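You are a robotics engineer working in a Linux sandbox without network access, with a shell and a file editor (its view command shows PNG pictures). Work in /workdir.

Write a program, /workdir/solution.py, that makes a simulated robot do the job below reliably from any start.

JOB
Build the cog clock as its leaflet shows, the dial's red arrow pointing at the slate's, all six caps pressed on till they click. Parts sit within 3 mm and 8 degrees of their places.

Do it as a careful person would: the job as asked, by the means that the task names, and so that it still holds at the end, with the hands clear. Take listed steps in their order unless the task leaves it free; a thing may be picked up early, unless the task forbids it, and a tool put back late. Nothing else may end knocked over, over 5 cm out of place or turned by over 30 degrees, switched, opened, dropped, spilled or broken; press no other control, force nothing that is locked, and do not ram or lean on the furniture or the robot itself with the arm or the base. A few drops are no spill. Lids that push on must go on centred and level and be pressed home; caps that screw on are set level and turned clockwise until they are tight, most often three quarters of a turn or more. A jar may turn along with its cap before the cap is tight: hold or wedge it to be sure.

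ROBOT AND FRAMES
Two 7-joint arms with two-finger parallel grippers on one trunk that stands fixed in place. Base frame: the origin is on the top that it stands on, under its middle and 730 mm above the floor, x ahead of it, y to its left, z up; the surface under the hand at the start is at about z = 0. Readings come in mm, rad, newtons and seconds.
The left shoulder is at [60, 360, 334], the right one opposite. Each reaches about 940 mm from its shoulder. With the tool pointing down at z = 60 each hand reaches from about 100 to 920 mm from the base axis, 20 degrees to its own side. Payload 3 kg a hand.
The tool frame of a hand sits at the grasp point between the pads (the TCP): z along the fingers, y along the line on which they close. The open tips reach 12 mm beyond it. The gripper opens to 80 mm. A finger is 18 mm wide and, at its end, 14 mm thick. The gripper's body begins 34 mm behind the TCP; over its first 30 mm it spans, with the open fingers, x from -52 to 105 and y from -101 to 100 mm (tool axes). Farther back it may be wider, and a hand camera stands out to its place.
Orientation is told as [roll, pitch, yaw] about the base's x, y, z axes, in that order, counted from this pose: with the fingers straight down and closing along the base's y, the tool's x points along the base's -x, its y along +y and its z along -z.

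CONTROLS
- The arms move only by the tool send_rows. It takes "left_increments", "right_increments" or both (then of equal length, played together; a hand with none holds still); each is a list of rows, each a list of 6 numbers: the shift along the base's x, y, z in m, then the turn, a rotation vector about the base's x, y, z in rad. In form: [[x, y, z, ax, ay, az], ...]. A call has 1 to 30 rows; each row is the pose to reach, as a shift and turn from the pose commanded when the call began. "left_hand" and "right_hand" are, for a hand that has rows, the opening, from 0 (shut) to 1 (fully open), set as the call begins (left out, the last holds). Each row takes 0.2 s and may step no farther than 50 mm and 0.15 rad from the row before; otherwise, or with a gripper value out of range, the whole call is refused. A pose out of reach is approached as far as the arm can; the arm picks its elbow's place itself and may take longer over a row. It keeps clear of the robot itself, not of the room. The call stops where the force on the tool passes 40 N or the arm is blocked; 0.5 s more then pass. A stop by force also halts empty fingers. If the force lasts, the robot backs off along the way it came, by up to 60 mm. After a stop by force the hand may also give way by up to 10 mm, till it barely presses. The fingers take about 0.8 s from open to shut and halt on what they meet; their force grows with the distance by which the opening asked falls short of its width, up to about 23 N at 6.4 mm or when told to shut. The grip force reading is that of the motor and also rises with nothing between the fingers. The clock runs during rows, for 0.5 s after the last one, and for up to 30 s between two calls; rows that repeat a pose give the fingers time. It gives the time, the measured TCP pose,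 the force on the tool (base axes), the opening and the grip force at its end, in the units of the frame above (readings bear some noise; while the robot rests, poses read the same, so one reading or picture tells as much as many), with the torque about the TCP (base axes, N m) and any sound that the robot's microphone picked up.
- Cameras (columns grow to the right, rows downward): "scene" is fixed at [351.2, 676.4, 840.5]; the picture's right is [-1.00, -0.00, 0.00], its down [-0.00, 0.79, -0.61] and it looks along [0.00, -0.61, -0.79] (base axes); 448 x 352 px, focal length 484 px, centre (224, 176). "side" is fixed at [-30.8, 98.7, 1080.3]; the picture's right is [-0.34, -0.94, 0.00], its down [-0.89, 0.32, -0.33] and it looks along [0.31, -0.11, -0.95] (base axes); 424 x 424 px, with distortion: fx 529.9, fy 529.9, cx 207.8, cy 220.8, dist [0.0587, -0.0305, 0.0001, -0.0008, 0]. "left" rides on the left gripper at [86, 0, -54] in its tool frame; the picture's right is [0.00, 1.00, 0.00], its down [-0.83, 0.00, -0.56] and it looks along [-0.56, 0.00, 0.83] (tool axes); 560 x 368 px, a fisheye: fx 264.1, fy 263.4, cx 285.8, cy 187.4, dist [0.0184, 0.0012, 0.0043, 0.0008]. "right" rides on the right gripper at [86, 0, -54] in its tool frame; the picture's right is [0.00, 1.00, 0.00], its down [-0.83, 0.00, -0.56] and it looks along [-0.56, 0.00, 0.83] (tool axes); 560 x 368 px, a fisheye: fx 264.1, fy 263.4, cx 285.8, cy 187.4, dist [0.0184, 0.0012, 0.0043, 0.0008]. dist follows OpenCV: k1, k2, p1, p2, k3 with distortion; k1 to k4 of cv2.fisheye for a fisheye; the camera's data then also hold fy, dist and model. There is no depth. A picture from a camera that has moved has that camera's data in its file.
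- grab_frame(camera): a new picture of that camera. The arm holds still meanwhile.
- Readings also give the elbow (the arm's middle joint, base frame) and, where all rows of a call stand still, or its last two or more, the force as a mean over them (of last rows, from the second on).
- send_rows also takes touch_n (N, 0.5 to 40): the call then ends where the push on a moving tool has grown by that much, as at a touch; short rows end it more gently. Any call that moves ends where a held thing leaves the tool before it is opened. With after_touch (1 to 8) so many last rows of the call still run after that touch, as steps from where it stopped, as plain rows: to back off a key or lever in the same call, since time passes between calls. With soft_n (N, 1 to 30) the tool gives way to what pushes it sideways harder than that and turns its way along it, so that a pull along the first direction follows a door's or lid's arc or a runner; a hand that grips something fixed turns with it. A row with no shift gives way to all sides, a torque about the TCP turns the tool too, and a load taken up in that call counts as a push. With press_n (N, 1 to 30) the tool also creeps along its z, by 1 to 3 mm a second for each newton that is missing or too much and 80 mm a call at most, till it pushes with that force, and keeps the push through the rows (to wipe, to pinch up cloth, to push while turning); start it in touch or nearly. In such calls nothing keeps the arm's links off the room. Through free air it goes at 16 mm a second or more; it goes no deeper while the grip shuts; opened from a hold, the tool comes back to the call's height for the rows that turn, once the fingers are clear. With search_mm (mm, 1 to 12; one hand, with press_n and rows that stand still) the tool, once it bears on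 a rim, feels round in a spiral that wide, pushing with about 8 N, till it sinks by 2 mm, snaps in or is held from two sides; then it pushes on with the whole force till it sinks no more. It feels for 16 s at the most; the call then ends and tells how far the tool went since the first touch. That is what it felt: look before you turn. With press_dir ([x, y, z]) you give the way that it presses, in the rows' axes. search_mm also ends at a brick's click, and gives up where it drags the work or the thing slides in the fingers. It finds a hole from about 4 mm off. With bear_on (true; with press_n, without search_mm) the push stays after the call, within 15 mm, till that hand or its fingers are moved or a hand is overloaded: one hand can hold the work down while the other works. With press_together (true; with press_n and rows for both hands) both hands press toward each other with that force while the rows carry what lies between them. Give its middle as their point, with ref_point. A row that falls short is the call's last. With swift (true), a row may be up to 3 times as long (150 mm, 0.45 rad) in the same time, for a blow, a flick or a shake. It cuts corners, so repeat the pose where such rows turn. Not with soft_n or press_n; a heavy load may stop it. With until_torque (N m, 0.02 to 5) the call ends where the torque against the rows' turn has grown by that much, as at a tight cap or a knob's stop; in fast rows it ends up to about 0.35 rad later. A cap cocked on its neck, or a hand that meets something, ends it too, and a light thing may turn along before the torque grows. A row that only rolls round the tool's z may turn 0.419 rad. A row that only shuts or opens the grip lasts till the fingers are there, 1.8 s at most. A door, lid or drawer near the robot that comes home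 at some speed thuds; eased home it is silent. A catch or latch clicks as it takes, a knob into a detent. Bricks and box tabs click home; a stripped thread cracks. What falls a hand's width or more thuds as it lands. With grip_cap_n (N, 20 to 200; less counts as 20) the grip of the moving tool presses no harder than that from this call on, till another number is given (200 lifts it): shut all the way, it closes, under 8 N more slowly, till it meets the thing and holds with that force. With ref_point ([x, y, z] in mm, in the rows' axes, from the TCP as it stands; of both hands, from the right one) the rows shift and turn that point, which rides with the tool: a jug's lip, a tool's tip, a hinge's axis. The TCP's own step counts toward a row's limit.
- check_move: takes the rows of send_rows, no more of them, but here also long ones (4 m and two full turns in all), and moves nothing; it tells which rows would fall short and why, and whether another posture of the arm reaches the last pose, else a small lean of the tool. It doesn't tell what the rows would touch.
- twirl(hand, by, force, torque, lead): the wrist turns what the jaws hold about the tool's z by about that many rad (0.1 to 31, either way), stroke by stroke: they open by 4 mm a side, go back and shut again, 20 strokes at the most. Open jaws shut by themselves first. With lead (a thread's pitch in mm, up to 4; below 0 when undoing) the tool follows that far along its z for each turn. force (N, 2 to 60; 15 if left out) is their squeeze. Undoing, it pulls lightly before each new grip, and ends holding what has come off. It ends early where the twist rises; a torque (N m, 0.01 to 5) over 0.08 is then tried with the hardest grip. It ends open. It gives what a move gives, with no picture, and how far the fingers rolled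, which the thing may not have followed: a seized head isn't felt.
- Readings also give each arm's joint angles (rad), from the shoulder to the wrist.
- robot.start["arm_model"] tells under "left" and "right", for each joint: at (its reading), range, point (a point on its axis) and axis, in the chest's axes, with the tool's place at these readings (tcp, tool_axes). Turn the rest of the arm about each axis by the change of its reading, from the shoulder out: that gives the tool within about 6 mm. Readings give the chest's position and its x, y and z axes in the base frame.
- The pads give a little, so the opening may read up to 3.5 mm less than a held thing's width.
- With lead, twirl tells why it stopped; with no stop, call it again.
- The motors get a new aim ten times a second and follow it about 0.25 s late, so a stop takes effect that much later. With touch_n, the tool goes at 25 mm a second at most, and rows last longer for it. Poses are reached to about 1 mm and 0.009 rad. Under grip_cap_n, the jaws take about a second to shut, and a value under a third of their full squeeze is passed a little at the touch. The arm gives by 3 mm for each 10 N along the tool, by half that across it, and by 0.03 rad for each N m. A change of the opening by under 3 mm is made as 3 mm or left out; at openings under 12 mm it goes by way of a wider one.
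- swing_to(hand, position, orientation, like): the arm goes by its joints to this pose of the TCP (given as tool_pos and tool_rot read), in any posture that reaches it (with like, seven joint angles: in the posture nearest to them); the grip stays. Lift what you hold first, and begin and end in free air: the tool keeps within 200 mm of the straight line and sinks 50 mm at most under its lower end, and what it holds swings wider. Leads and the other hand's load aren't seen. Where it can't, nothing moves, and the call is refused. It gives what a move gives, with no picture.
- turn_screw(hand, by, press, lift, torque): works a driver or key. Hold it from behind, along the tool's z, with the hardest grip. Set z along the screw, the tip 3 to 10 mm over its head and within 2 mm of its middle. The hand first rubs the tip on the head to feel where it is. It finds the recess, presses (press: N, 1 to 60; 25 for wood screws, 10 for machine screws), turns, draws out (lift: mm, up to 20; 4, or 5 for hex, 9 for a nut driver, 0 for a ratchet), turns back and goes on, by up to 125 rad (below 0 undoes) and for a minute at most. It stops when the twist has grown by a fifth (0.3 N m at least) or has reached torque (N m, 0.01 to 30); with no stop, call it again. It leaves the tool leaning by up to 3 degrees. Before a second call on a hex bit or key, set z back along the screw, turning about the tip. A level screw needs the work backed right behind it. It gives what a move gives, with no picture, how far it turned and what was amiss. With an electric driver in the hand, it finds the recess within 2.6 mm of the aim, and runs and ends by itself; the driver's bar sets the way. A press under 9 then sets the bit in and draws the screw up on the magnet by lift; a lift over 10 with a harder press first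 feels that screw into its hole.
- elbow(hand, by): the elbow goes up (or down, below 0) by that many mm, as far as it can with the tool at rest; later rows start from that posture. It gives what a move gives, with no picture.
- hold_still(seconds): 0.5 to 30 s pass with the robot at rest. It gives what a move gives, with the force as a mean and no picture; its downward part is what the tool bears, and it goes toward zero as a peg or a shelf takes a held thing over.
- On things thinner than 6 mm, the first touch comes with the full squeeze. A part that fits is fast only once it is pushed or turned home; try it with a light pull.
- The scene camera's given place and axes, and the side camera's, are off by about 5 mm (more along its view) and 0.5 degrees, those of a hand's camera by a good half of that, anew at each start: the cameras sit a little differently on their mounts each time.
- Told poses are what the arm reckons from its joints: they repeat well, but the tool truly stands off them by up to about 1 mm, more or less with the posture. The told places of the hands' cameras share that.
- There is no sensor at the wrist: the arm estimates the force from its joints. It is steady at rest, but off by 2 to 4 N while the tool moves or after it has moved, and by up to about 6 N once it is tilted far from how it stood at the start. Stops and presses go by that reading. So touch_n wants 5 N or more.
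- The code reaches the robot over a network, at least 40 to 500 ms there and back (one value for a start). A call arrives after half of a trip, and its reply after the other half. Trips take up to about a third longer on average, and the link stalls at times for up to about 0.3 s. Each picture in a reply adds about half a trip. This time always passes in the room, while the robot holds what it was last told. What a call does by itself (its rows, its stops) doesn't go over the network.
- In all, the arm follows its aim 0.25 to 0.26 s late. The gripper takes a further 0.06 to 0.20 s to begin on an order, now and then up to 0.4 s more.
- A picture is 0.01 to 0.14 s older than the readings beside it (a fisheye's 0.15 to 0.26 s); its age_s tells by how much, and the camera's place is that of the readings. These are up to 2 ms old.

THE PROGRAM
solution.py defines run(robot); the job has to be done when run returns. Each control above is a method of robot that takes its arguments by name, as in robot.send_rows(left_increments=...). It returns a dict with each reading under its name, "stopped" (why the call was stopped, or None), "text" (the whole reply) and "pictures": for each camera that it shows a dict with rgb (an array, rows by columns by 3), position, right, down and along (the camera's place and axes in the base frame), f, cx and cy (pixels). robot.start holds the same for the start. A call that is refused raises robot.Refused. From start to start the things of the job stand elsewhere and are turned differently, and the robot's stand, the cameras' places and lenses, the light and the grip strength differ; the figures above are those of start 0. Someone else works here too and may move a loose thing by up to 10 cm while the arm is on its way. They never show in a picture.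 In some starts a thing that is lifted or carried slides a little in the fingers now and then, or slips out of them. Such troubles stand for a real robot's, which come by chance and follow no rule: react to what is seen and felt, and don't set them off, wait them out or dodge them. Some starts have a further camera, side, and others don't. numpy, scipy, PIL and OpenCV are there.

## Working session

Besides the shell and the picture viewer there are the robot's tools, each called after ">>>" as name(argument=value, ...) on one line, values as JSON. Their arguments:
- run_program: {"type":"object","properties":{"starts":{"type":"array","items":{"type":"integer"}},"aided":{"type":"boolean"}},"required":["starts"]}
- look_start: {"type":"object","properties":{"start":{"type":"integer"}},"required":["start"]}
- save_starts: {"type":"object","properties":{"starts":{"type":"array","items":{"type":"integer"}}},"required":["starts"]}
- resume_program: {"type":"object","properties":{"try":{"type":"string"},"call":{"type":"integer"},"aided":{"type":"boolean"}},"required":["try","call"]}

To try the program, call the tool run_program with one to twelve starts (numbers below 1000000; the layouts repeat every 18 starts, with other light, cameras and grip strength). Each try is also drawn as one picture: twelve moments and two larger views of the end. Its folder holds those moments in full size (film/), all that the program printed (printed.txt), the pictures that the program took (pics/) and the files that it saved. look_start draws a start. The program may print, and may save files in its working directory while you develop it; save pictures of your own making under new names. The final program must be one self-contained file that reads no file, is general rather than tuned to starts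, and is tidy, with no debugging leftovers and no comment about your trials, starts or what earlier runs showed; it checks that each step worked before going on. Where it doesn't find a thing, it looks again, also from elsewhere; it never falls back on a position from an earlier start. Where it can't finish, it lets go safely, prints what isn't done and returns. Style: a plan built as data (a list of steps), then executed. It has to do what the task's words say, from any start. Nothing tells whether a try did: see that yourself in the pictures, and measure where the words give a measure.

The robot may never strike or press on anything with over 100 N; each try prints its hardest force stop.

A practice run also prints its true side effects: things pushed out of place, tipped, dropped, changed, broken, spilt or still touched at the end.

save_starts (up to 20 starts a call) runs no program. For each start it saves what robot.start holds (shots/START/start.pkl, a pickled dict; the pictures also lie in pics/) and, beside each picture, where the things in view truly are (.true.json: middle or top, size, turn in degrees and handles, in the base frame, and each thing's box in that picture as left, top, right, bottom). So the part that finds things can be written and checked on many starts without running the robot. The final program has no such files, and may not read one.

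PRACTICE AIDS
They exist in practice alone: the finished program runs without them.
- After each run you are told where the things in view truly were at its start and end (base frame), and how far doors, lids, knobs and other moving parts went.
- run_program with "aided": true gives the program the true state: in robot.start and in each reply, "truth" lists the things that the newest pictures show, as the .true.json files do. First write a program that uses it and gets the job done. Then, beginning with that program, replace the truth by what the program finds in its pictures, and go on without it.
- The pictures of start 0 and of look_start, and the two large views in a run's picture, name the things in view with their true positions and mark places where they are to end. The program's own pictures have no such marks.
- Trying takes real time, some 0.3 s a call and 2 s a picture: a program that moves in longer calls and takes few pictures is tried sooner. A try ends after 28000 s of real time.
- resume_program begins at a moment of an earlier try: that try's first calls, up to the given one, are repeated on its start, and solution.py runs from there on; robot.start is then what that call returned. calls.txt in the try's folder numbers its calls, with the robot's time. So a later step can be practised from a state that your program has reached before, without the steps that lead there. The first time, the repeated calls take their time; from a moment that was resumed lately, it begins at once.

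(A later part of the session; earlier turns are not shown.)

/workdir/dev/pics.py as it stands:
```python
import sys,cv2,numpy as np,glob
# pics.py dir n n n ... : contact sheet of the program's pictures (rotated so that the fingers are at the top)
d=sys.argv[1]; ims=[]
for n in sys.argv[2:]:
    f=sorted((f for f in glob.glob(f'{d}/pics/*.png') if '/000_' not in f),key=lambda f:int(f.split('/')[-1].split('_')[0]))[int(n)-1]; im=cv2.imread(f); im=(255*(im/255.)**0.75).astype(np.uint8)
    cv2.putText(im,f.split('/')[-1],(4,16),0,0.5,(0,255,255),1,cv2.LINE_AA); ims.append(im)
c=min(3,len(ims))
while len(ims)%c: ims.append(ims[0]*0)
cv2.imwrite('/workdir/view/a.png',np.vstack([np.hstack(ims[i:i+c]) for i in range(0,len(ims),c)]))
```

>>> run_program(starts=[1,2,3,4,5,6])

```text
start 1: the program ran to its end; ended at 2658 s after 1994 calls; force stops 0; side effects: none; picture: runs/063_start1/film.png
truly, at the start (base frame, mm): slate plaque middle [365.0, 0.0, 52.0], turned -90.0 degrees; big brass wheel middle [472.0, 306.0, 18.0], turned 164.0 degrees; copper wheel middle [460.0, 200.0, 18.0], turned -90.0 degrees; short spacer middle [135.0, 211.0, 5.0], turned -165.0 degrees; big steel wheel middle [489.0, -315.0, 18.0], turned -92.0 degrees; teal wheel middle [476.0, -168.0, 18.0], turned 128.0 degrees; short spacer middle [218.0, 118.0, 17.0], turned 50.0 degrees; small brass wheel middle [330.0, 203.0, 18.0], turned -180.0 degrees; middle spacer middle [227.0, 327.0, 22.0], turned -142.0 degrees; tall spacer middle [154.0, 118.0, 15.0], turned 146.0 degrees; clock dial middle [335.0, -292.0, 18.0], turned -90.0 degrees; hour hand middle [147.0, -41.0, 5.0], turned -101.0 degrees; minute hand middle [140.0, 61.0, 5.0], turned -33.0 degrees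; pearl cap middle [237.0, 165.0, 18.0], turned -90.0 degrees; pearl cap middle [143.0, -162.0, 6.0], turned 113.0 degrees; pearl cap middle [65.0, 158.0, 6.0], turned 98.0 degrees
truly, at the end (base frame, mm): slate plaque middle [364.0, -2.0, 52.0], turned -90.0 degrees; big brass wheel middle [472.0, 306.0, 18.0], turned 164.0 degrees; copper wheel middle [460.0, 200.0, 18.0], turned -90.0 degrees; short spacer middle [90.0, 249.0, 5.0], turned -164.0 degrees; big steel wheel middle [489.0, -315.0, 18.0], turned -92.0 degrees; teal wheel middle [476.0, -168.0, 18.0], turned 128.0 degrees; short spacer middle [218.0, 118.0, 17.0], turned 50.0 degrees; small brass wheel middle [330.0, 203.0, 18.0], turned -180.0 degrees; middle spacer middle [227.0, 327.0, 22.0], turned -142.0 degrees; tall spacer middle [364.0, -2.0, 39.0], turned 148.0 degrees; clock dial middle [364.0, -2.0, 60.0], turned -89.0 degrees; hour hand middle [368.0, 8.0, 71.0], turned -23.0 degrees; minute hand middle [372.0, -266.0, 17.0], turned -164.0 degrees; pearl cap middle [237.0, 165.0, 18.0], turned -90.0 degrees; pearl cap middle [143.0, -162.0, 6.0], turned 113.0 degrees; pearl cap middle [65.0, 158.0, 6.0], turned 98.0 degrees
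The hour hand no longer sits right, and has to go on anew.
hour hand: the hour hand slipped out of the fingers
hour hand: the hour hand does not show where it was
hour hand: the fingers did not close squarely on the hour hand
hour hand: the hour hand does not show where it was
Stopping: no hour hand is to be found.
Not done: the hour hand on the centre pin.
Not done: the minute hand on the centre pin.
Not done: the cap on the centre pin.

start 2: the program ran to its end; ended at 408 s after 320 calls; force stops 0; side effects: none; picture: runs/063_start2/film.png
truly, at the start (base frame, mm): slate plaque middle [391.0, -102.0, 52.0], turned 8.0 degrees; big brass wheel middle [514.0, 198.0, 18.0], turned -81.0 degrees; copper wheel middle [342.0, 214.0, 18.0], turned 164.0 degrees; short spacer middle [191.0, 145.0, 17.0], turned 132.0 degrees; big steel wheel middle [533.0, -403.0, 15.0], turned 64.0 degrees; teal wheel middle [486.0, -297.0, 18.0], turned 24.0 degrees; short spacer middle [272.0, 113.0, 17.0], turned -87.0 degrees; small brass wheel middle [381.0, 44.0, 18.0], turned -141.0 degrees; middle spacer middle [179.0, 218.0, 12.0], turned 153.0 degrees; tall spacer middle [282.0, 197.0, 27.0], turned 52.0 degrees; clock dial middle [328.0, -430.0, 18.0], turned -70.0 degrees; hour hand middle [199.0, -207.0, 17.0], turned 150.0 degrees; minute hand middle [223.0, -440.0, 17.0], turned 73.0 degrees; pearl cap middle [119.0, 34.0, 6.0], turned -37.0 degrees; pearl cap middle [151.0, -135.0, 6.0], turned -144.0 degrees; pearl cap middle [79.0, 59.0, 6.0], turned 95.0 degrees
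truly, at the end (base frame, mm): slate plaque middle [391.0, -100.0, 52.0], turned 8.0 degrees; big brass wheel middle [514.0, 198.0, 18.0], turned -81.0 degrees; copper wheel middle [342.0, 214.0, 18.0], turned 164.0 degrees; short spacer middle [191.0, 145.0, 17.0], turned 132.0 degrees; big steel wheel middle [533.0, -403.0, 15.0], turned 64.0 degrees; teal wheel middle [486.0, -297.0, 18.0], turned 24.0 degrees; short spacer middle [272.0, 113.0, 17.0], turned -87.0 degrees; small brass wheel middle [381.0, 44.0, 18.0], turned -141.0 degrees; middle spacer middle [179.0, 218.0, 12.0], turned 155.0 degrees; tall spacer middle [391.0, -100.0, 39.0], turned 58.0 degrees; clock dial middle [391.0, -100.0, 60.0], turned 19.0 degrees; hour hand middle [382.0, -96.0, 71.0], turned 65.0 degrees; minute hand middle [404.0, -90.0, 80.0], turned -52.0 degrees; pearl cap middle [119.0, 34.0, 6.0], turned -37.0 degrees; pearl cap middle [391.0, -100.0, 91.0], turned -140.0 degrees; pearl cap middle [79.0, 59.0, 6.0], turned 95.0 degrees
The clock is built.

start 3: the program ran to its end; ended at 964 s after 682 calls; force stops 0; side effects: none; picture: runs/063_start3/film.png
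truly, at the start (base frame, mm): slate plaque middle [365.0, 0.0, 52.0], turned -90.0 degrees; big brass wheel middle [515.0, 280.0, 18.0], turned 162.0 degrees; copper wheel middle [362.0, 295.0, 18.0], turned -66.0 degrees; short spacer middle [218.0, 334.0, 17.0], turned 16.0 degrees; big steel wheel middle [511.0, -363.0, 18.0], turned -135.0 degrees; teal wheel middle [385.0, -180.0, 18.0], turned 108.0 degrees; short spacer middle [131.0, 146.0, 5.0], turned 149.0 degrees; small brass wheel middle [389.0, 175.0, 18.0], turned 67.0 degrees; middle spacer middle [305.0, 397.0, 10.0], turned 113.0 degrees; tall spacer middle [177.0, 349.0, 15.0], turned -161.0 degrees; clock dial middle [327.0, -335.0, 18.0], turned -95.0 degrees; hour hand middle [230.0, -52.0, 17.0], turned 40.0 degrees; minute hand middle [110.0, -151.0, 5.0], turned -53.0 degrees; pearl cap middle [237.0, 165.0, 18.0], turned -90.0 degrees; pearl cap middle [209.0, -200.0, 18.0], turned 5.0 degrees; pearl cap middle [253.0, 202.0, 18.0], turned 15.0 degrees
truly, at the end (base frame, mm): slate plaque middle [366.0, 0.0, 52.0], turned -90.0 degrees; big brass wheel middle [515.0, 280.0, 18.0], turned 162.0 degrees; copper wheel middle [362.0, 295.0, 18.0], turned -66.0 degrees; short spacer middle [218.0, 334.0, 17.0], turned 16.0 degrees; big steel wheel middle [511.0, -363.0, 18.0], turned -135.0 degrees; teal wheel middle [385.0, -180.0, 18.0], turned 108.0 degrees; short spacer middle [131.0, 146.0, 5.0], turned 149.0 degrees; small brass wheel middle [389.0, 175.0, 18.0], turned 67.0 degrees; middle spacer middle [305.0, 397.0, 10.0], turned 113.0 degrees; tall spacer middle [365.0, -1.0, 39.0], turned -173.0 degrees; clock dial middle [366.0, -1.0, 60.0], turned -78.0 degrees; hour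 hand middle [371.0, 8.0, 71.0], turned -32.0 degrees; minute hand middle [110.0, -151.0, 5.0], turned -53.0 degrees; pearl cap middle [237.0, 165.0, 18.0], turned -90.0 degrees; pearl cap middle [209.0, -200.0, 18.0], turned 5.0 degrees; pearl cap middle [253.0, 202.0, 18.0], turned 15.0 degrees
The dial no longer sits right, and has to go on anew.
dial: the hour hand does not show where it was
dial: the fingers met something on their way to the dial
Stopping: no dial is to be found.
Not done: the dial on the centre pin.
Not done: the hour hand on the centre pin.
Not done: the minute hand on the centre pin.
Not done: the cap on the centre pin.

start 4: the program ran to its end; ended at 652 s after 454 calls; force stops 0; side effects: none; picture: runs/063_start4/film.png
truly, at the start (base frame, mm): slate plaque middle [424.0, -15.0, 52.0], turned -100.0 degrees; big brass wheel middle [493.0, 294.0, 18.0], turned 175.0 degrees; copper wheel middle [386.0, 161.0, 18.0], turned -175.0 degrees; short spacer middle [190.0, 311.0, 17.0], turned 49.0 degrees; big steel wheel middle [508.0, -352.0, 18.0], turned -54.0 degrees; teal wheel middle [443.0, -216.0, 18.0], turned -47.0 degrees; short spacer middle [279.0, 168.0, 17.0], turned -156.0 degrees; small brass wheel middle [387.0, 231.0, 18.0], turned -173.0 degrees; middle spacer middle [274.0, 406.0, 10.0], turned -87.0 degrees; tall spacer middle [162.0, 208.0, 15.0], turned 131.0 degrees; clock dial middle [323.0, -334.0, 18.0], turned -69.0 degrees; hour hand middle [220.0, -25.0, 17.0], turned -13.0 degrees; minute hand middle [139.0, -246.0, 5.0], turned 73.0 degrees; pearl cap middle [96.0, 170.0, 6.0], turned 20.0 degrees; pearl cap middle [207.0, -147.0, 18.0], turned 13.0 degrees; pearl cap middle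 [61.0, 244.0, 6.0], turned 16.0 degrees
truly, at the end (base frame, mm): slate plaque middle [424.0, -14.0, 52.0], turned -100.0 degrees; big brass wheel middle [493.0, 294.0, 18.0], turned 175.0 degrees; copper wheel middle [386.0, 161.0, 18.0], turned -175.0 degrees; short spacer middle [190.0, 311.0, 17.0], turned 49.0 degrees; big steel wheel middle [508.0, -352.0, 18.0], turned -54.0 degrees; teal wheel middle [443.0, -216.0, 18.0], turned -47.0 degrees; short spacer middle [222.0, 100.0, 17.0], turned -160.0 degrees; small brass wheel middle [387.0, 231.0, 18.0], turned -173.0 degrees; middle spacer middle [274.0, 406.0, 10.0], turned -87.0 degrees; tall spacer middle [425.0, -14.0, 39.0], turned 137.0 degrees; clock dial middle [424.0, -15.0, 60.0], turned -100.0 degrees; hour hand middle [432.0, -6.0, 71.0], turned -42.0 degrees; minute hand middle [430.0, -30.0, 80.0], turned -160.0 degrees; pearl cap middle [96.0, 170.0, 6.0], turned 20.0 degrees; pearl cap middle [424.0, -14.0, 91.0], turned 11.0 degrees; pearl cap middle [61.0, 244.0, 6.0], turned 16.0 degrees
The hour hand no longer sits right, and has to go on anew.
cap: the cap slipped out of the fingers
The clock is built.

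start 5: the program ran to its end; ended at 621 s after 426 calls; force stops 0; side effects: none; picture: runs/063_start5/film.png
truly, at the start (base frame, mm): slate plaque middle [344.0, -32.0, 52.0], turned 19.0 degrees; big brass wheel middle [425.0, 274.0, 18.0], turned 164.0 degrees; copper wheel middle [454.0, 160.0, 18.0], turned -91.0 degrees; short spacer middle [260.0, 113.0, 17.0], turned 157.0 degrees; big steel wheel middle [510.0, -338.0, 17.0], turned 80.0 degrees; teal wheel middle [343.0, -238.0, 18.0], turned 146.0 degrees; short spacer middle [281.0, 306.0, 17.0], turned -166.0 degrees; small brass wheel middle [377.0, 181.0, 18.0], turned 141.0 degrees; middle spacer middle [240.0, 342.0, 10.0], turned -160.0 degrees; tall spacer middle [149.0, 239.0, 15.0], turned 11.0 degrees; clock dial middle [293.0, -366.0, 18.0], turned -169.0 degrees; hour hand middle [138.0, -25.0, 5.0], turned -89.0 degrees; minute hand middle [137.0, 34.0, 5.0], turned 117.0 degrees; pearl cap middle [249.0, 149.0, 18.0], turned 130.0 degrees; pearl cap middle [181.0, -181.0, 18.0], turned -90.0 degrees; pearl cap middle [216.0, 196.0, 18.0], turned 137.0 degrees
truly, at the end (base frame, mm): slate plaque middle [345.0, -30.0, 52.0], turned 19.0 degrees; big brass wheel middle [425.0, 274.0, 18.0], turned 164.0 degrees; copper wheel middle [454.0, 160.0, 18.0], turned -91.0 degrees; short spacer middle [260.0, 113.0, 17.0], turned 157.0 degrees; big steel wheel middle [511.0, -338.0, 17.0], turned 80.0 degrees; teal wheel middle [343.0, -238.0, 18.0], turned 146.0 degrees; short spacer middle [281.0, 306.0, 17.0], turned -166.0 degrees; small brass wheel middle [377.0, 181.0, 18.0], turned 141.0 degrees; middle spacer middle [240.0, 342.0, 10.0], turned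 -160.0 degrees; tall spacer middle [345.0, -30.0, 39.0], turned 26.0 degrees; clock dial middle [345.0, -30.0, 60.0], turned 20.0 degrees; hour hand middle [334.0, -27.0, 71.0], turned 74.0 degrees; minute hand middle [356.0, -17.0, 79.0], turned -41.0 degrees; pearl cap middle [345.0, -30.0, 91.0], turned 135.0 degrees; pearl cap middle [181.0, -181.0, 18.0], turned -90.0 degrees; pearl cap middle [216.0, 196.0, 18.0], turned 137.0 degrees
The hour hand no longer sits right, and has to go on anew.
The clock is built.

start 6: the program ran to its end; ended at 1327 s after 888 calls; force stops 0; side effects: none; picture: runs/063_start6/film.png
truly, at the start (base frame, mm): slate plaque middle [412.0, -117.0, 52.0], turned 1.0 degrees; big brass wheel middle [532.0, 219.0, 15.0], turned 61.0 degrees; copper wheel middle [370.0, 199.0, 18.0], turned 90.0 degrees; short spacer middle [208.0, 203.0, 17.0], turned 22.0 degrees; big steel wheel middle [522.0, -458.0, 18.0], turned -172.0 degrees; teal wheel middle [435.0, -327.0, 18.0], turned 56.0 degrees; short spacer middle [245.0, 206.0, 17.0], turned -75.0 degrees; small brass wheel middle [378.0, 127.0, 18.0], turned -129.0 degrees; middle spacer middle [159.0, 203.0, 10.0], turned -124.0 degrees; tall spacer middle [297.0, 216.0, 27.0], turned -49.0 degrees; clock dial middle [332.0, -411.0, 18.0], turned 82.0 degrees; hour hand middle [189.0, -242.0, 17.0], turned 147.0 degrees; minute hand middle [213.0, -149.0, 17.0], turned 66.0 degrees; pearl cap middle [147.0, 121.0, 6.0], turned 64.0 degrees; pearl cap middle [58.0, -203.0, 6.0], turned -124.0 degrees; pearl cap middle [181.0, 85.0, 6.0], turned -101.0 degrees
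truly, at the end (base frame, mm): slate plaque middle [411.0, -117.0, 52.0], turned 1.0 degrees; big brass wheel middle [532.0, 219.0, 15.0], turned 61.0 degrees; copper wheel middle [370.0, 199.0, 18.0], turned 90.0 degrees; short spacer middle [208.0, 203.0, 17.0], turned 22.0 degrees; big steel wheel middle [522.0, -458.0, 18.0], turned -172.0 degrees; teal wheel middle [435.0, -327.0, 18.0], turned 56.0 degrees; short spacer middle [245.0, 206.0, 17.0], turned -75.0 degrees; small brass wheel middle [378.0, 127.0, 18.0], turned -129.0 degrees; middle spacer middle [159.0, 203.0, 10.0], turned -124.0 degrees; tall spacer middle [411.0, -117.0, 39.0], turned -49.0 degrees; clock dial middle [411.0, -116.0, 60.0], turned 0.0 degrees; hour hand middle [400.0, -113.0, 71.0], turned 70.0 degrees; minute hand middle [425.0, -108.0, 80.0], turned -59.0 degrees; pearl cap middle [147.0, 121.0, 6.0], turned 64.0 degrees; pearl cap middle [58.0, -203.0, 6.0], turned -124.0 degrees; pearl cap middle [181.0, 85.0, 6.0], turned -101.0 degrees
The hour hand no longer sits right, and has to go on anew.
hour hand: the minute hand does not show where it was
hour hand: the hour hand does not show where it was
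Stopping: no hour hand is to be found.
Not done: the hour hand on the centre pin.
Not done: the minute hand on the centre pin.
Not done: the cap on the centre pin.
```

```bash
cd /workdir; for s in 1 3 6; do echo "=== $s"; awk '/UNSEAT/{f=1} f||/MODE/' runs/063_start$s/log.txt | grep -v "check\|  slate sh0.[6-9]\|ELBOW" | head -32 | cut -c1-190; done; echo; grep -h "MODE\|confirm\|STEP" runs/063_start2/log.txt | cut -c1-150
```

```text
=== 1
MODE 1
  UNSEAT hour hand
STEP 273 hour hand centre t 409 cpu 27
  pre-grasp p35 sh0.28 d[-1.3, -1.0]
 take 283 minute hand 264 ('left', 13.7, 'hub', [-0.0, 0.0, 11.3], 'tilt', 0, 'yaw', -16, 'j', [0.2, 0.0, 2.5]) p35 sh0.28 d[-1.3, -1.0] 2s
 aside 288 [367.5, -250.7, 16.7] tilt 0
  # 302 send_rows {} [363.4, -2.5, 114.9] F [-1.4, -0.1, -1.8] w 0.0 the held thing left the tool 
  TROUBLE the hour hand slipped out of the fingers
 examine 314 p38 [363.2, -2.4, 61.5] 40 -> None 2s
 stock 383 17 slate [363.4, -2.9, 24.0] -89.9
 examine 396 p53 [216.8, 116.7, 17.0] 10 -> ('short spacer', [217.9, 116.5, 17.0], 'tilt 0') 3s
 examine 406 p55 [86.9, 247.7, 5.0] 10 -> ('short spacer', [89.6, 247.5, 5.0], 'tilt 0') 2s
 examine 425 p57 [368.3, -251.3, 17.0] 10 -> ('minute hand', [367.5, -250.2, 16.5], 'tilt 0') 2s
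 stock 498 17 slate [363.4, -2.8, 24.0] -89.9
 examine 511 p72 [471.2, 305.5, 17.0] 10 -> ('big brass wheel', [472.0, 305.2, 18.0], 'tilt 0') 3s
 examine 525 p74 [457.4, 197.5, 17.0] 10 -> ('copper wheel', [459.4, 199.3, 18.0], 'tilt 0') 2s
 examine 535 p76 [297.5, 246.1, 17.0] 10 -> ('cap', [298.3, 245.4, 18.0], 'tilt 0') 2s
 examine 545 p78 [329.4, 199.3, 17.0] 10 -> ('small brass wheel', [329.4, 201.5, 18.0], 'tilt 0') 2s
 examine 559 p80 [227.4, 325.6, 17.0] 10 -> ('middle spacer', [227.0, 326.0, 22.0], 'tilt 0') 2s
 examine 573 p82 [235.1, 164.6, 17.0] 10 -> ('cap', [236.4, 163.6, 18.0], 'tilt 0') 2s
 examine 585 p84 [216.6, 116.5, 17.0] 10 -> ('short spacer', [217.7, 116.5, 17.0], 'tilt 0') 3s
 examine 595 p86 [87.1, 247.6, 5.0] 10 -> ('short spacer', [89.6, 247.6, 5.0], 'tilt 0') 2s
 examine 605 p88 [62.5, 157.2, 5.0] 10 -> ('cap', [65.3, 156.7, 6.0], 'tilt 0') 2s
 examine 624 p90 [476.0, -166.4, 17.0] 10 -> ('teal wheel', [475.4, -167.8, 18.0], 'tilt 0') 2s
 examine 643 p92 [141.9, -162.2, 5.0] 10 -> ('cap', [142.7, -163.1, 6.0], 'tilt 0') 2s
 examine 662 p94 [150.2, -213.6, 5.0] 10 -> ('cap', [151.3, -213.6, 6.0], 'tilt 0') 2s
 examine 676 p96 [490.2, -314.4, 17.0] 10 -> ('big steel wheel', [488.6, -315.0, 18.0], 'tilt 0') 3s
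 examine 691 p98 [55.1, -169.2, 5.0] 10 -> ('cap', [56.3, -168.6, 6.0], 'tilt 0') 2s
 examine 705 p100 [368.2, -251.4, 17.0] 10 -> ('minute hand', [367.3, -250.3, 16.5], 'tilt 0') 3s
 examine 719 p102 [510.8, -357.6, 17.0] 10 -> None 3s
 examine 733 p104 [192.0, -361.5, 11.9] 10 -> None 3s
 examine 747 p106 [321.6, -80.9, 28.5] 42 -> None 4s
=== 3
MODE 0
  UNSEAT dial
STEP 208 dial centre t 329 cpu 36
  pre-grasp p29 sh0.20 d[-0.6, 0.1]
  TROUBLE the hour hand does not show where it was
 examine 225 p31 [366.3, -0.7, 70.5] 10 -> None 1s
  # 234 send_rows {'touch_n': 8} [367.1, -0.7, 79.7] F [0.2, 0.6, 1.9] w 26.9 touch 
  # 235 send_rows {'touch_n': 8} [367.2, -0.9, 79.4] F [-0.2, 0.0, 1.2] w 26.9 touch 
  TROUBLE the fingers met something on their way to the dial
 examine 248 p34 [367.5, -0.1, 60.0] 10 -> None 1s
 stock 329 15 slate [366.7, -1.3, 24.0] -90.0
 stock 403 15 slate [366.9, -1.2, 24.0] -90.0
 examine 416 p62 [517.5, 278.4, 17.0] 10 -> ('big brass wheel', [516.0, 280.2, 18.0], 'tilt 0') 3s
 examine 426 p64 [361.5, 290.4, 17.0] 10 -> ('copper wheel', [362.8, 294.7, 18.0], 'tilt 0') 2s
 examine 440 p66 [273.7, 321.4, 17.0] 10 -> ('cap', [274.9, 322.1, 18.0], 'tilt 0') 2s
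 examine 454 p68 [389.5, 174.4, 17.0] 10 -> ('small brass wheel', [390.1, 175.2, 18.0], 'tilt 0') 2s
 examine 464 p70 [253.9, 202.8, 17.0] 10 -> ('cap', [254.2, 201.6, 18.0], 'tilt 0') 2s
 examine 474 p72 [237.3, 166.0, 17.0] 10 -> ('cap', [238.1, 164.7, 18.0], 'tilt 0') 2s
 examine 488 p74 [305.3, 398.8, 5.0] 10 -> ('middle spacer', [306.5, 397.0, 10.0], 'tilt 0') 2s
 examine 502 p76 [219.4, 334.7, 17.0] 10 -> ('short spacer', [219.1, 333.7, 17.0], 'tilt 0') 4s
 examine 516 p78 [131.9, 146.2, 5.0] 10 -> ('short spacer', [133.0, 146.0, 5.0], 'tilt 0') 4s
 examine 535 p80 [385.4, -179.6, 17.0] 10 -> ('teal wheel', [386.5, -180.7, 18.0], 'tilt 0') 3s
 examine 549 p82 [209.4, -199.5, 17.0] 10 -> ('cap', [210.2, -200.4, 18.0], 'tilt 0') 2s
 examine 559 p84 [58.2, -158.2, 5.0] 10 -> ('cap', [59.4, -158.9, 6.0], 'tilt 0') 2s
 examine 573 p86 [206.1, -282.6, 17.0] 10 -> ('cap', [207.2, -282.3, 18.0], 'tilt 0') 2s
 examine 587 p88 [513.3, -363.6, 17.0] 10 -> ('big steel wheel', [512.3, -363.8, 18.0], 'tilt 0') 3s
 examine 596 p90 [104.2, -158.3, 5.0] 10 -> ('minute hand', [98.5, -161.6, 5.6], 'tilt 6') 3s
 examine 610 p92 [324.9, -79.2, 30.0] 42 -> None 4s
 examine 622 p94 [324.9, -1.2, 30.0] 42 -> None 4s
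 examine 636 p96 [408.9, -79.2, 30.0] 42 -> None 4s
 examine 650 p98 [324.9, 76.8, 30.0] 42 -> None 4s
 examine 664 p100 [408.9, -1.2, 30.0] 42 -> None 4s
=== 6
MODE 1
  UNSEAT hour hand
STEP 384 hour hand centre t 592 cpu 37
  pre-grasp p54 sh0.25 d[-1.1, -0.5]
  TROUBLE the minute hand does not show where it was
 examine 401 p56 [409.6, -116.2, 79.5] 10 -> None 1s
  pre-grasp p57 sh0.18 d[-0.3, -1.3]
  TROUBLE the hour hand does not show where it was
 examine 419 p59 [410.6, -117.2, 70.5] 10 -> None 1s
 stock 489 15 slate [410.7, -116.4, 24.0] 1.0
 examine 507 p74 [244.8, 206.3, 17.0] 10 -> ('short spacer', [244.3, 206.3, 17.0], 'tilt 0') 3s
 examine 531 p76 [207.4, 201.3, 17.0] 10 -> ('short spacer', [207.3, 203.1, 17.0], 'tilt 0') 3s
 stock 600 15 slate [410.8, -116.3, 24.0] 1.0
 examine 613 p91 [531.0, 219.5, 5.0] 10 -> ('big brass wheel', [531.4, 219.9, 14.9], 'tilt 14') 4s
 examine 623 p93 [371.0, 197.3, 17.0] 10 -> ('copper wheel', [369.5, 199.1, 18.0], 'tilt 0') 2s
 examine 633 p95 [377.1, 127.4, 17.0] 10 -> ('small brass wheel', [377.4, 127.4, 18.0], 'tilt 0') 3s
 examine 647 p97 [244.8, 206.3, 17.0] 10 -> ('short spacer', [244.3, 206.2, 17.0], 'tilt 0') 3s
 examine 657 p99 [146.2, 120.9, 5.0] 10 -> ('cap', [146.6, 121.4, 6.0], 'tilt 0') 2s
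 examine 671 p101 [157.8, 203.0, 5.0] 10 -> ('middle spacer', [159.0, 203.1, 10.0], 'tilt 0') 2s
 examine 686 p103 [207.5, 201.9, 17.0] 10 -> ('short spacer', [207.2, 203.3, 17.0], 'tilt 0') 3s
 examine 701 p105 [176.1, 156.7, 5.0] 10 -> ('cap', [178.4, 156.5, 6.0], 'tilt 0') 2s
 examine 716 p107 [121.1, -194.7, 5.0] 10 -> ('cap', [121.4, -193.8, 6.0], 'tilt 0') 2s
 examine 730 p109 [433.6, -326.6, 17.0] 10 -> ('teal wheel', [433.9, -326.4, 18.0], 'tilt 0') 3s
 examine 740 p111 [57.0, -204.5, 5.0] 10 -> ('cap', [57.2, -203.4, 6.0], 'tilt 0') 2s
 examine 759 p113 [178.6, 85.1, 5.0] 10 -> ('cap', [181.1, 85.0, 6.0], 'tilt 0') 3s
 examine 778 p115 [517.8, -458.5, 17.0] 10 -> ('big steel wheel', [521.4, -457.2, 17.5], 'tilt 16') 4s
 examine 792 p117 [204.2, -339.5, 17.0] 10 -> ('cap', [204.8, -337.8, 18.0], 'tilt 0') 2s
 examine 806 p119 [192.8, -458.6, 12.5] 10 -> None 2s
  # 809 swing off [0.0, 0.0, 0.6, 2.5, 0.1, 1.1, 0.2] [0.6, 0.0, -0.0, 2.5, 0.1, 1.1, 0.1]
 examine 820 p121 [333.6, -159.7, 28.5] 42 -> None 4s
 examine 834 p123 [411.6, -158.3, 61.5] 42 -> None 5s
 examine 848 p125 [489.5, -156.9, 28.5] 42 -> None 2s

MODE 2
STEP 4 tall spacer centre t 7 cpu 1
  confirm 77 p14 sh0.74 d[0.1, 0.1, 0.4] dyaw 0.0 tall spacer tilt 0
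STEP 77 dial centre t 96 cpu 8
  confirm 116 p19 sh0.66 d[0.2, 0.3, -0.1] dyaw -0.8 dial tilt 0
STEP 116 hour hand centre t 150 cpu 12
  confirm 179 p26 sh0.59 d[0.2, 0.0, -1.4] dyaw -0.0 hour hand tilt 0
STEP 179 minute hand centre t 230 cpu 18
  confirm 242 p33 sh0.69 d[0.2, 0.0, -0.9] dyaw -0.8 minute hand tilt 0
STEP 242 cap centre t 309 cpu 24
  confirm 292 p38 sh0.52 d[0.1, 0.2, 1.6] dyaw 0.0 cap tilt 0
  confirm 292 p38 sh0.75 d[0.3, 0.3, -0.3] dyaw 10.8 dial tilt 0
  confirm 304 p39 sh0.72 d[0.1, 0.3, -0.3] dyaw -1.7 dial tilt 0
  confirm 304 p39 sh0.64 d[0.1, 0.0, -0.2] dyaw -1.4 hour hand tilt 0
  confirm 304 p39 sh0.50 d[0.0, 0.1, 0.0] dyaw -0.5 minute hand tilt 0
```

```bash
cd /workdir; python dev/pics.py runs/063_start6 54 55 56 57 58 59; cp view/a.png view/b.png; python dev/pics.py runs/063_start3 29 30 31 32 33 34; python - <<'E'
import cv2,numpy as np
cv2.imwrite('/workdir/view/a.png',np.vstack([cv2.imread('/workdir/view/b.png'),cv2.imread('/workdir/view/a.png')]))
E
cat dev/t_rec.py | head -40
```

```text
import sys,os,time; os.environ['OMP_NUM_THREADS']=os.environ['OPENBLAS_NUM_THREADS']='1'; sys.path.insert(0,'/workdir/dev')
from lib import *; import lib,data,draw,pickle
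cv2.setNumThreads(1)
HARD=None if len(sys.argv)>1 and sys.argv[1]=='all' else pickle.load(open('/workdir/dev/hard.pkl','rb')) if os.path.exists('/workdir/dev/hard.pkl') else None
def job(d):
    sc,L=data.looks(d); out=[]; s=d.split('start')[1]
    for i,(kinds,mid,w,vs,t) in enumerate(L):
        if HARD and (s,i) not in HARD: continue
        t0=time.process_time(); part,f=recognise(sc,kinds,mid,vs); dt=time.process_time()-t0
        k=part.kind
        if t is None: txt=f"s{s}.{i} NONE w{w:.1f} {mid.round()} got {k.name} t{part.pose.tilt:.0f} sh{f.share:.2f} net{f.net:.0f}"; bad=f.share<0.5 or k.name!='cap' or part.pose.tilt>1
        else:
            e=part.middle-t['centre']; tilt=part.pose.tilt
            if k.family=='spacer': tilt=min(tilt,180-tilt); t['tilt']=min(t['tilt'],180-t['tilt'])
            ey=wrap(part.pose.yaw-t['yaw'],k.period) if k.period and t['tilt']<25 else 0
            bad=k.name not in t['name'] or np.abs(e).max()>2.6 or abs(tilt-t['tilt'])>3 or abs(ey)>3 or f.share<0.45
            txt=f"s{s}.{i} {t['name']} t{t['tilt']} got {k.name} t{tilt:.0f} e{e.round(1)} ey{ey:.1f} sh{f.share:.2f} net{f.net:.0f} {dt:.0f}s"
        ims=[draw.overlay(v,v.rgb,[(k.shape,f.pose,(255,0,0))],mid,min(k.reach,25)+10,size=250,text=f"s{s}.{i} {k.name}") for v in vs] if bad or HARD else []
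        out.append((bad or HARD,txt,ims,k.name,f.share,dt,(s,i)))
    return out
from multiprocessing import Pool
R=[r for o in Pool(2).map(job,data.look_dirs(),1) for r in o]
for r in R:
    if r[0]: print(r[1])
if not HARD:
    for n in KINDS: print(n,len([1 for r in R if r[3]==n]),np.round(np.percentile([r[4] for r in R if r[3]==n],[0,50]),2),round(max(r[5] for r in R if r[3]==n),1))
    if not os.path.exists('/workdir/dev/hard.pkl'): pickle.dump([r[6] for r in R if r[0]],open('/workdir/dev/hard.pkl','wb'))
draw.grid([i for r in R for i in r[2]],'/workdir/view/a.png',6)
```

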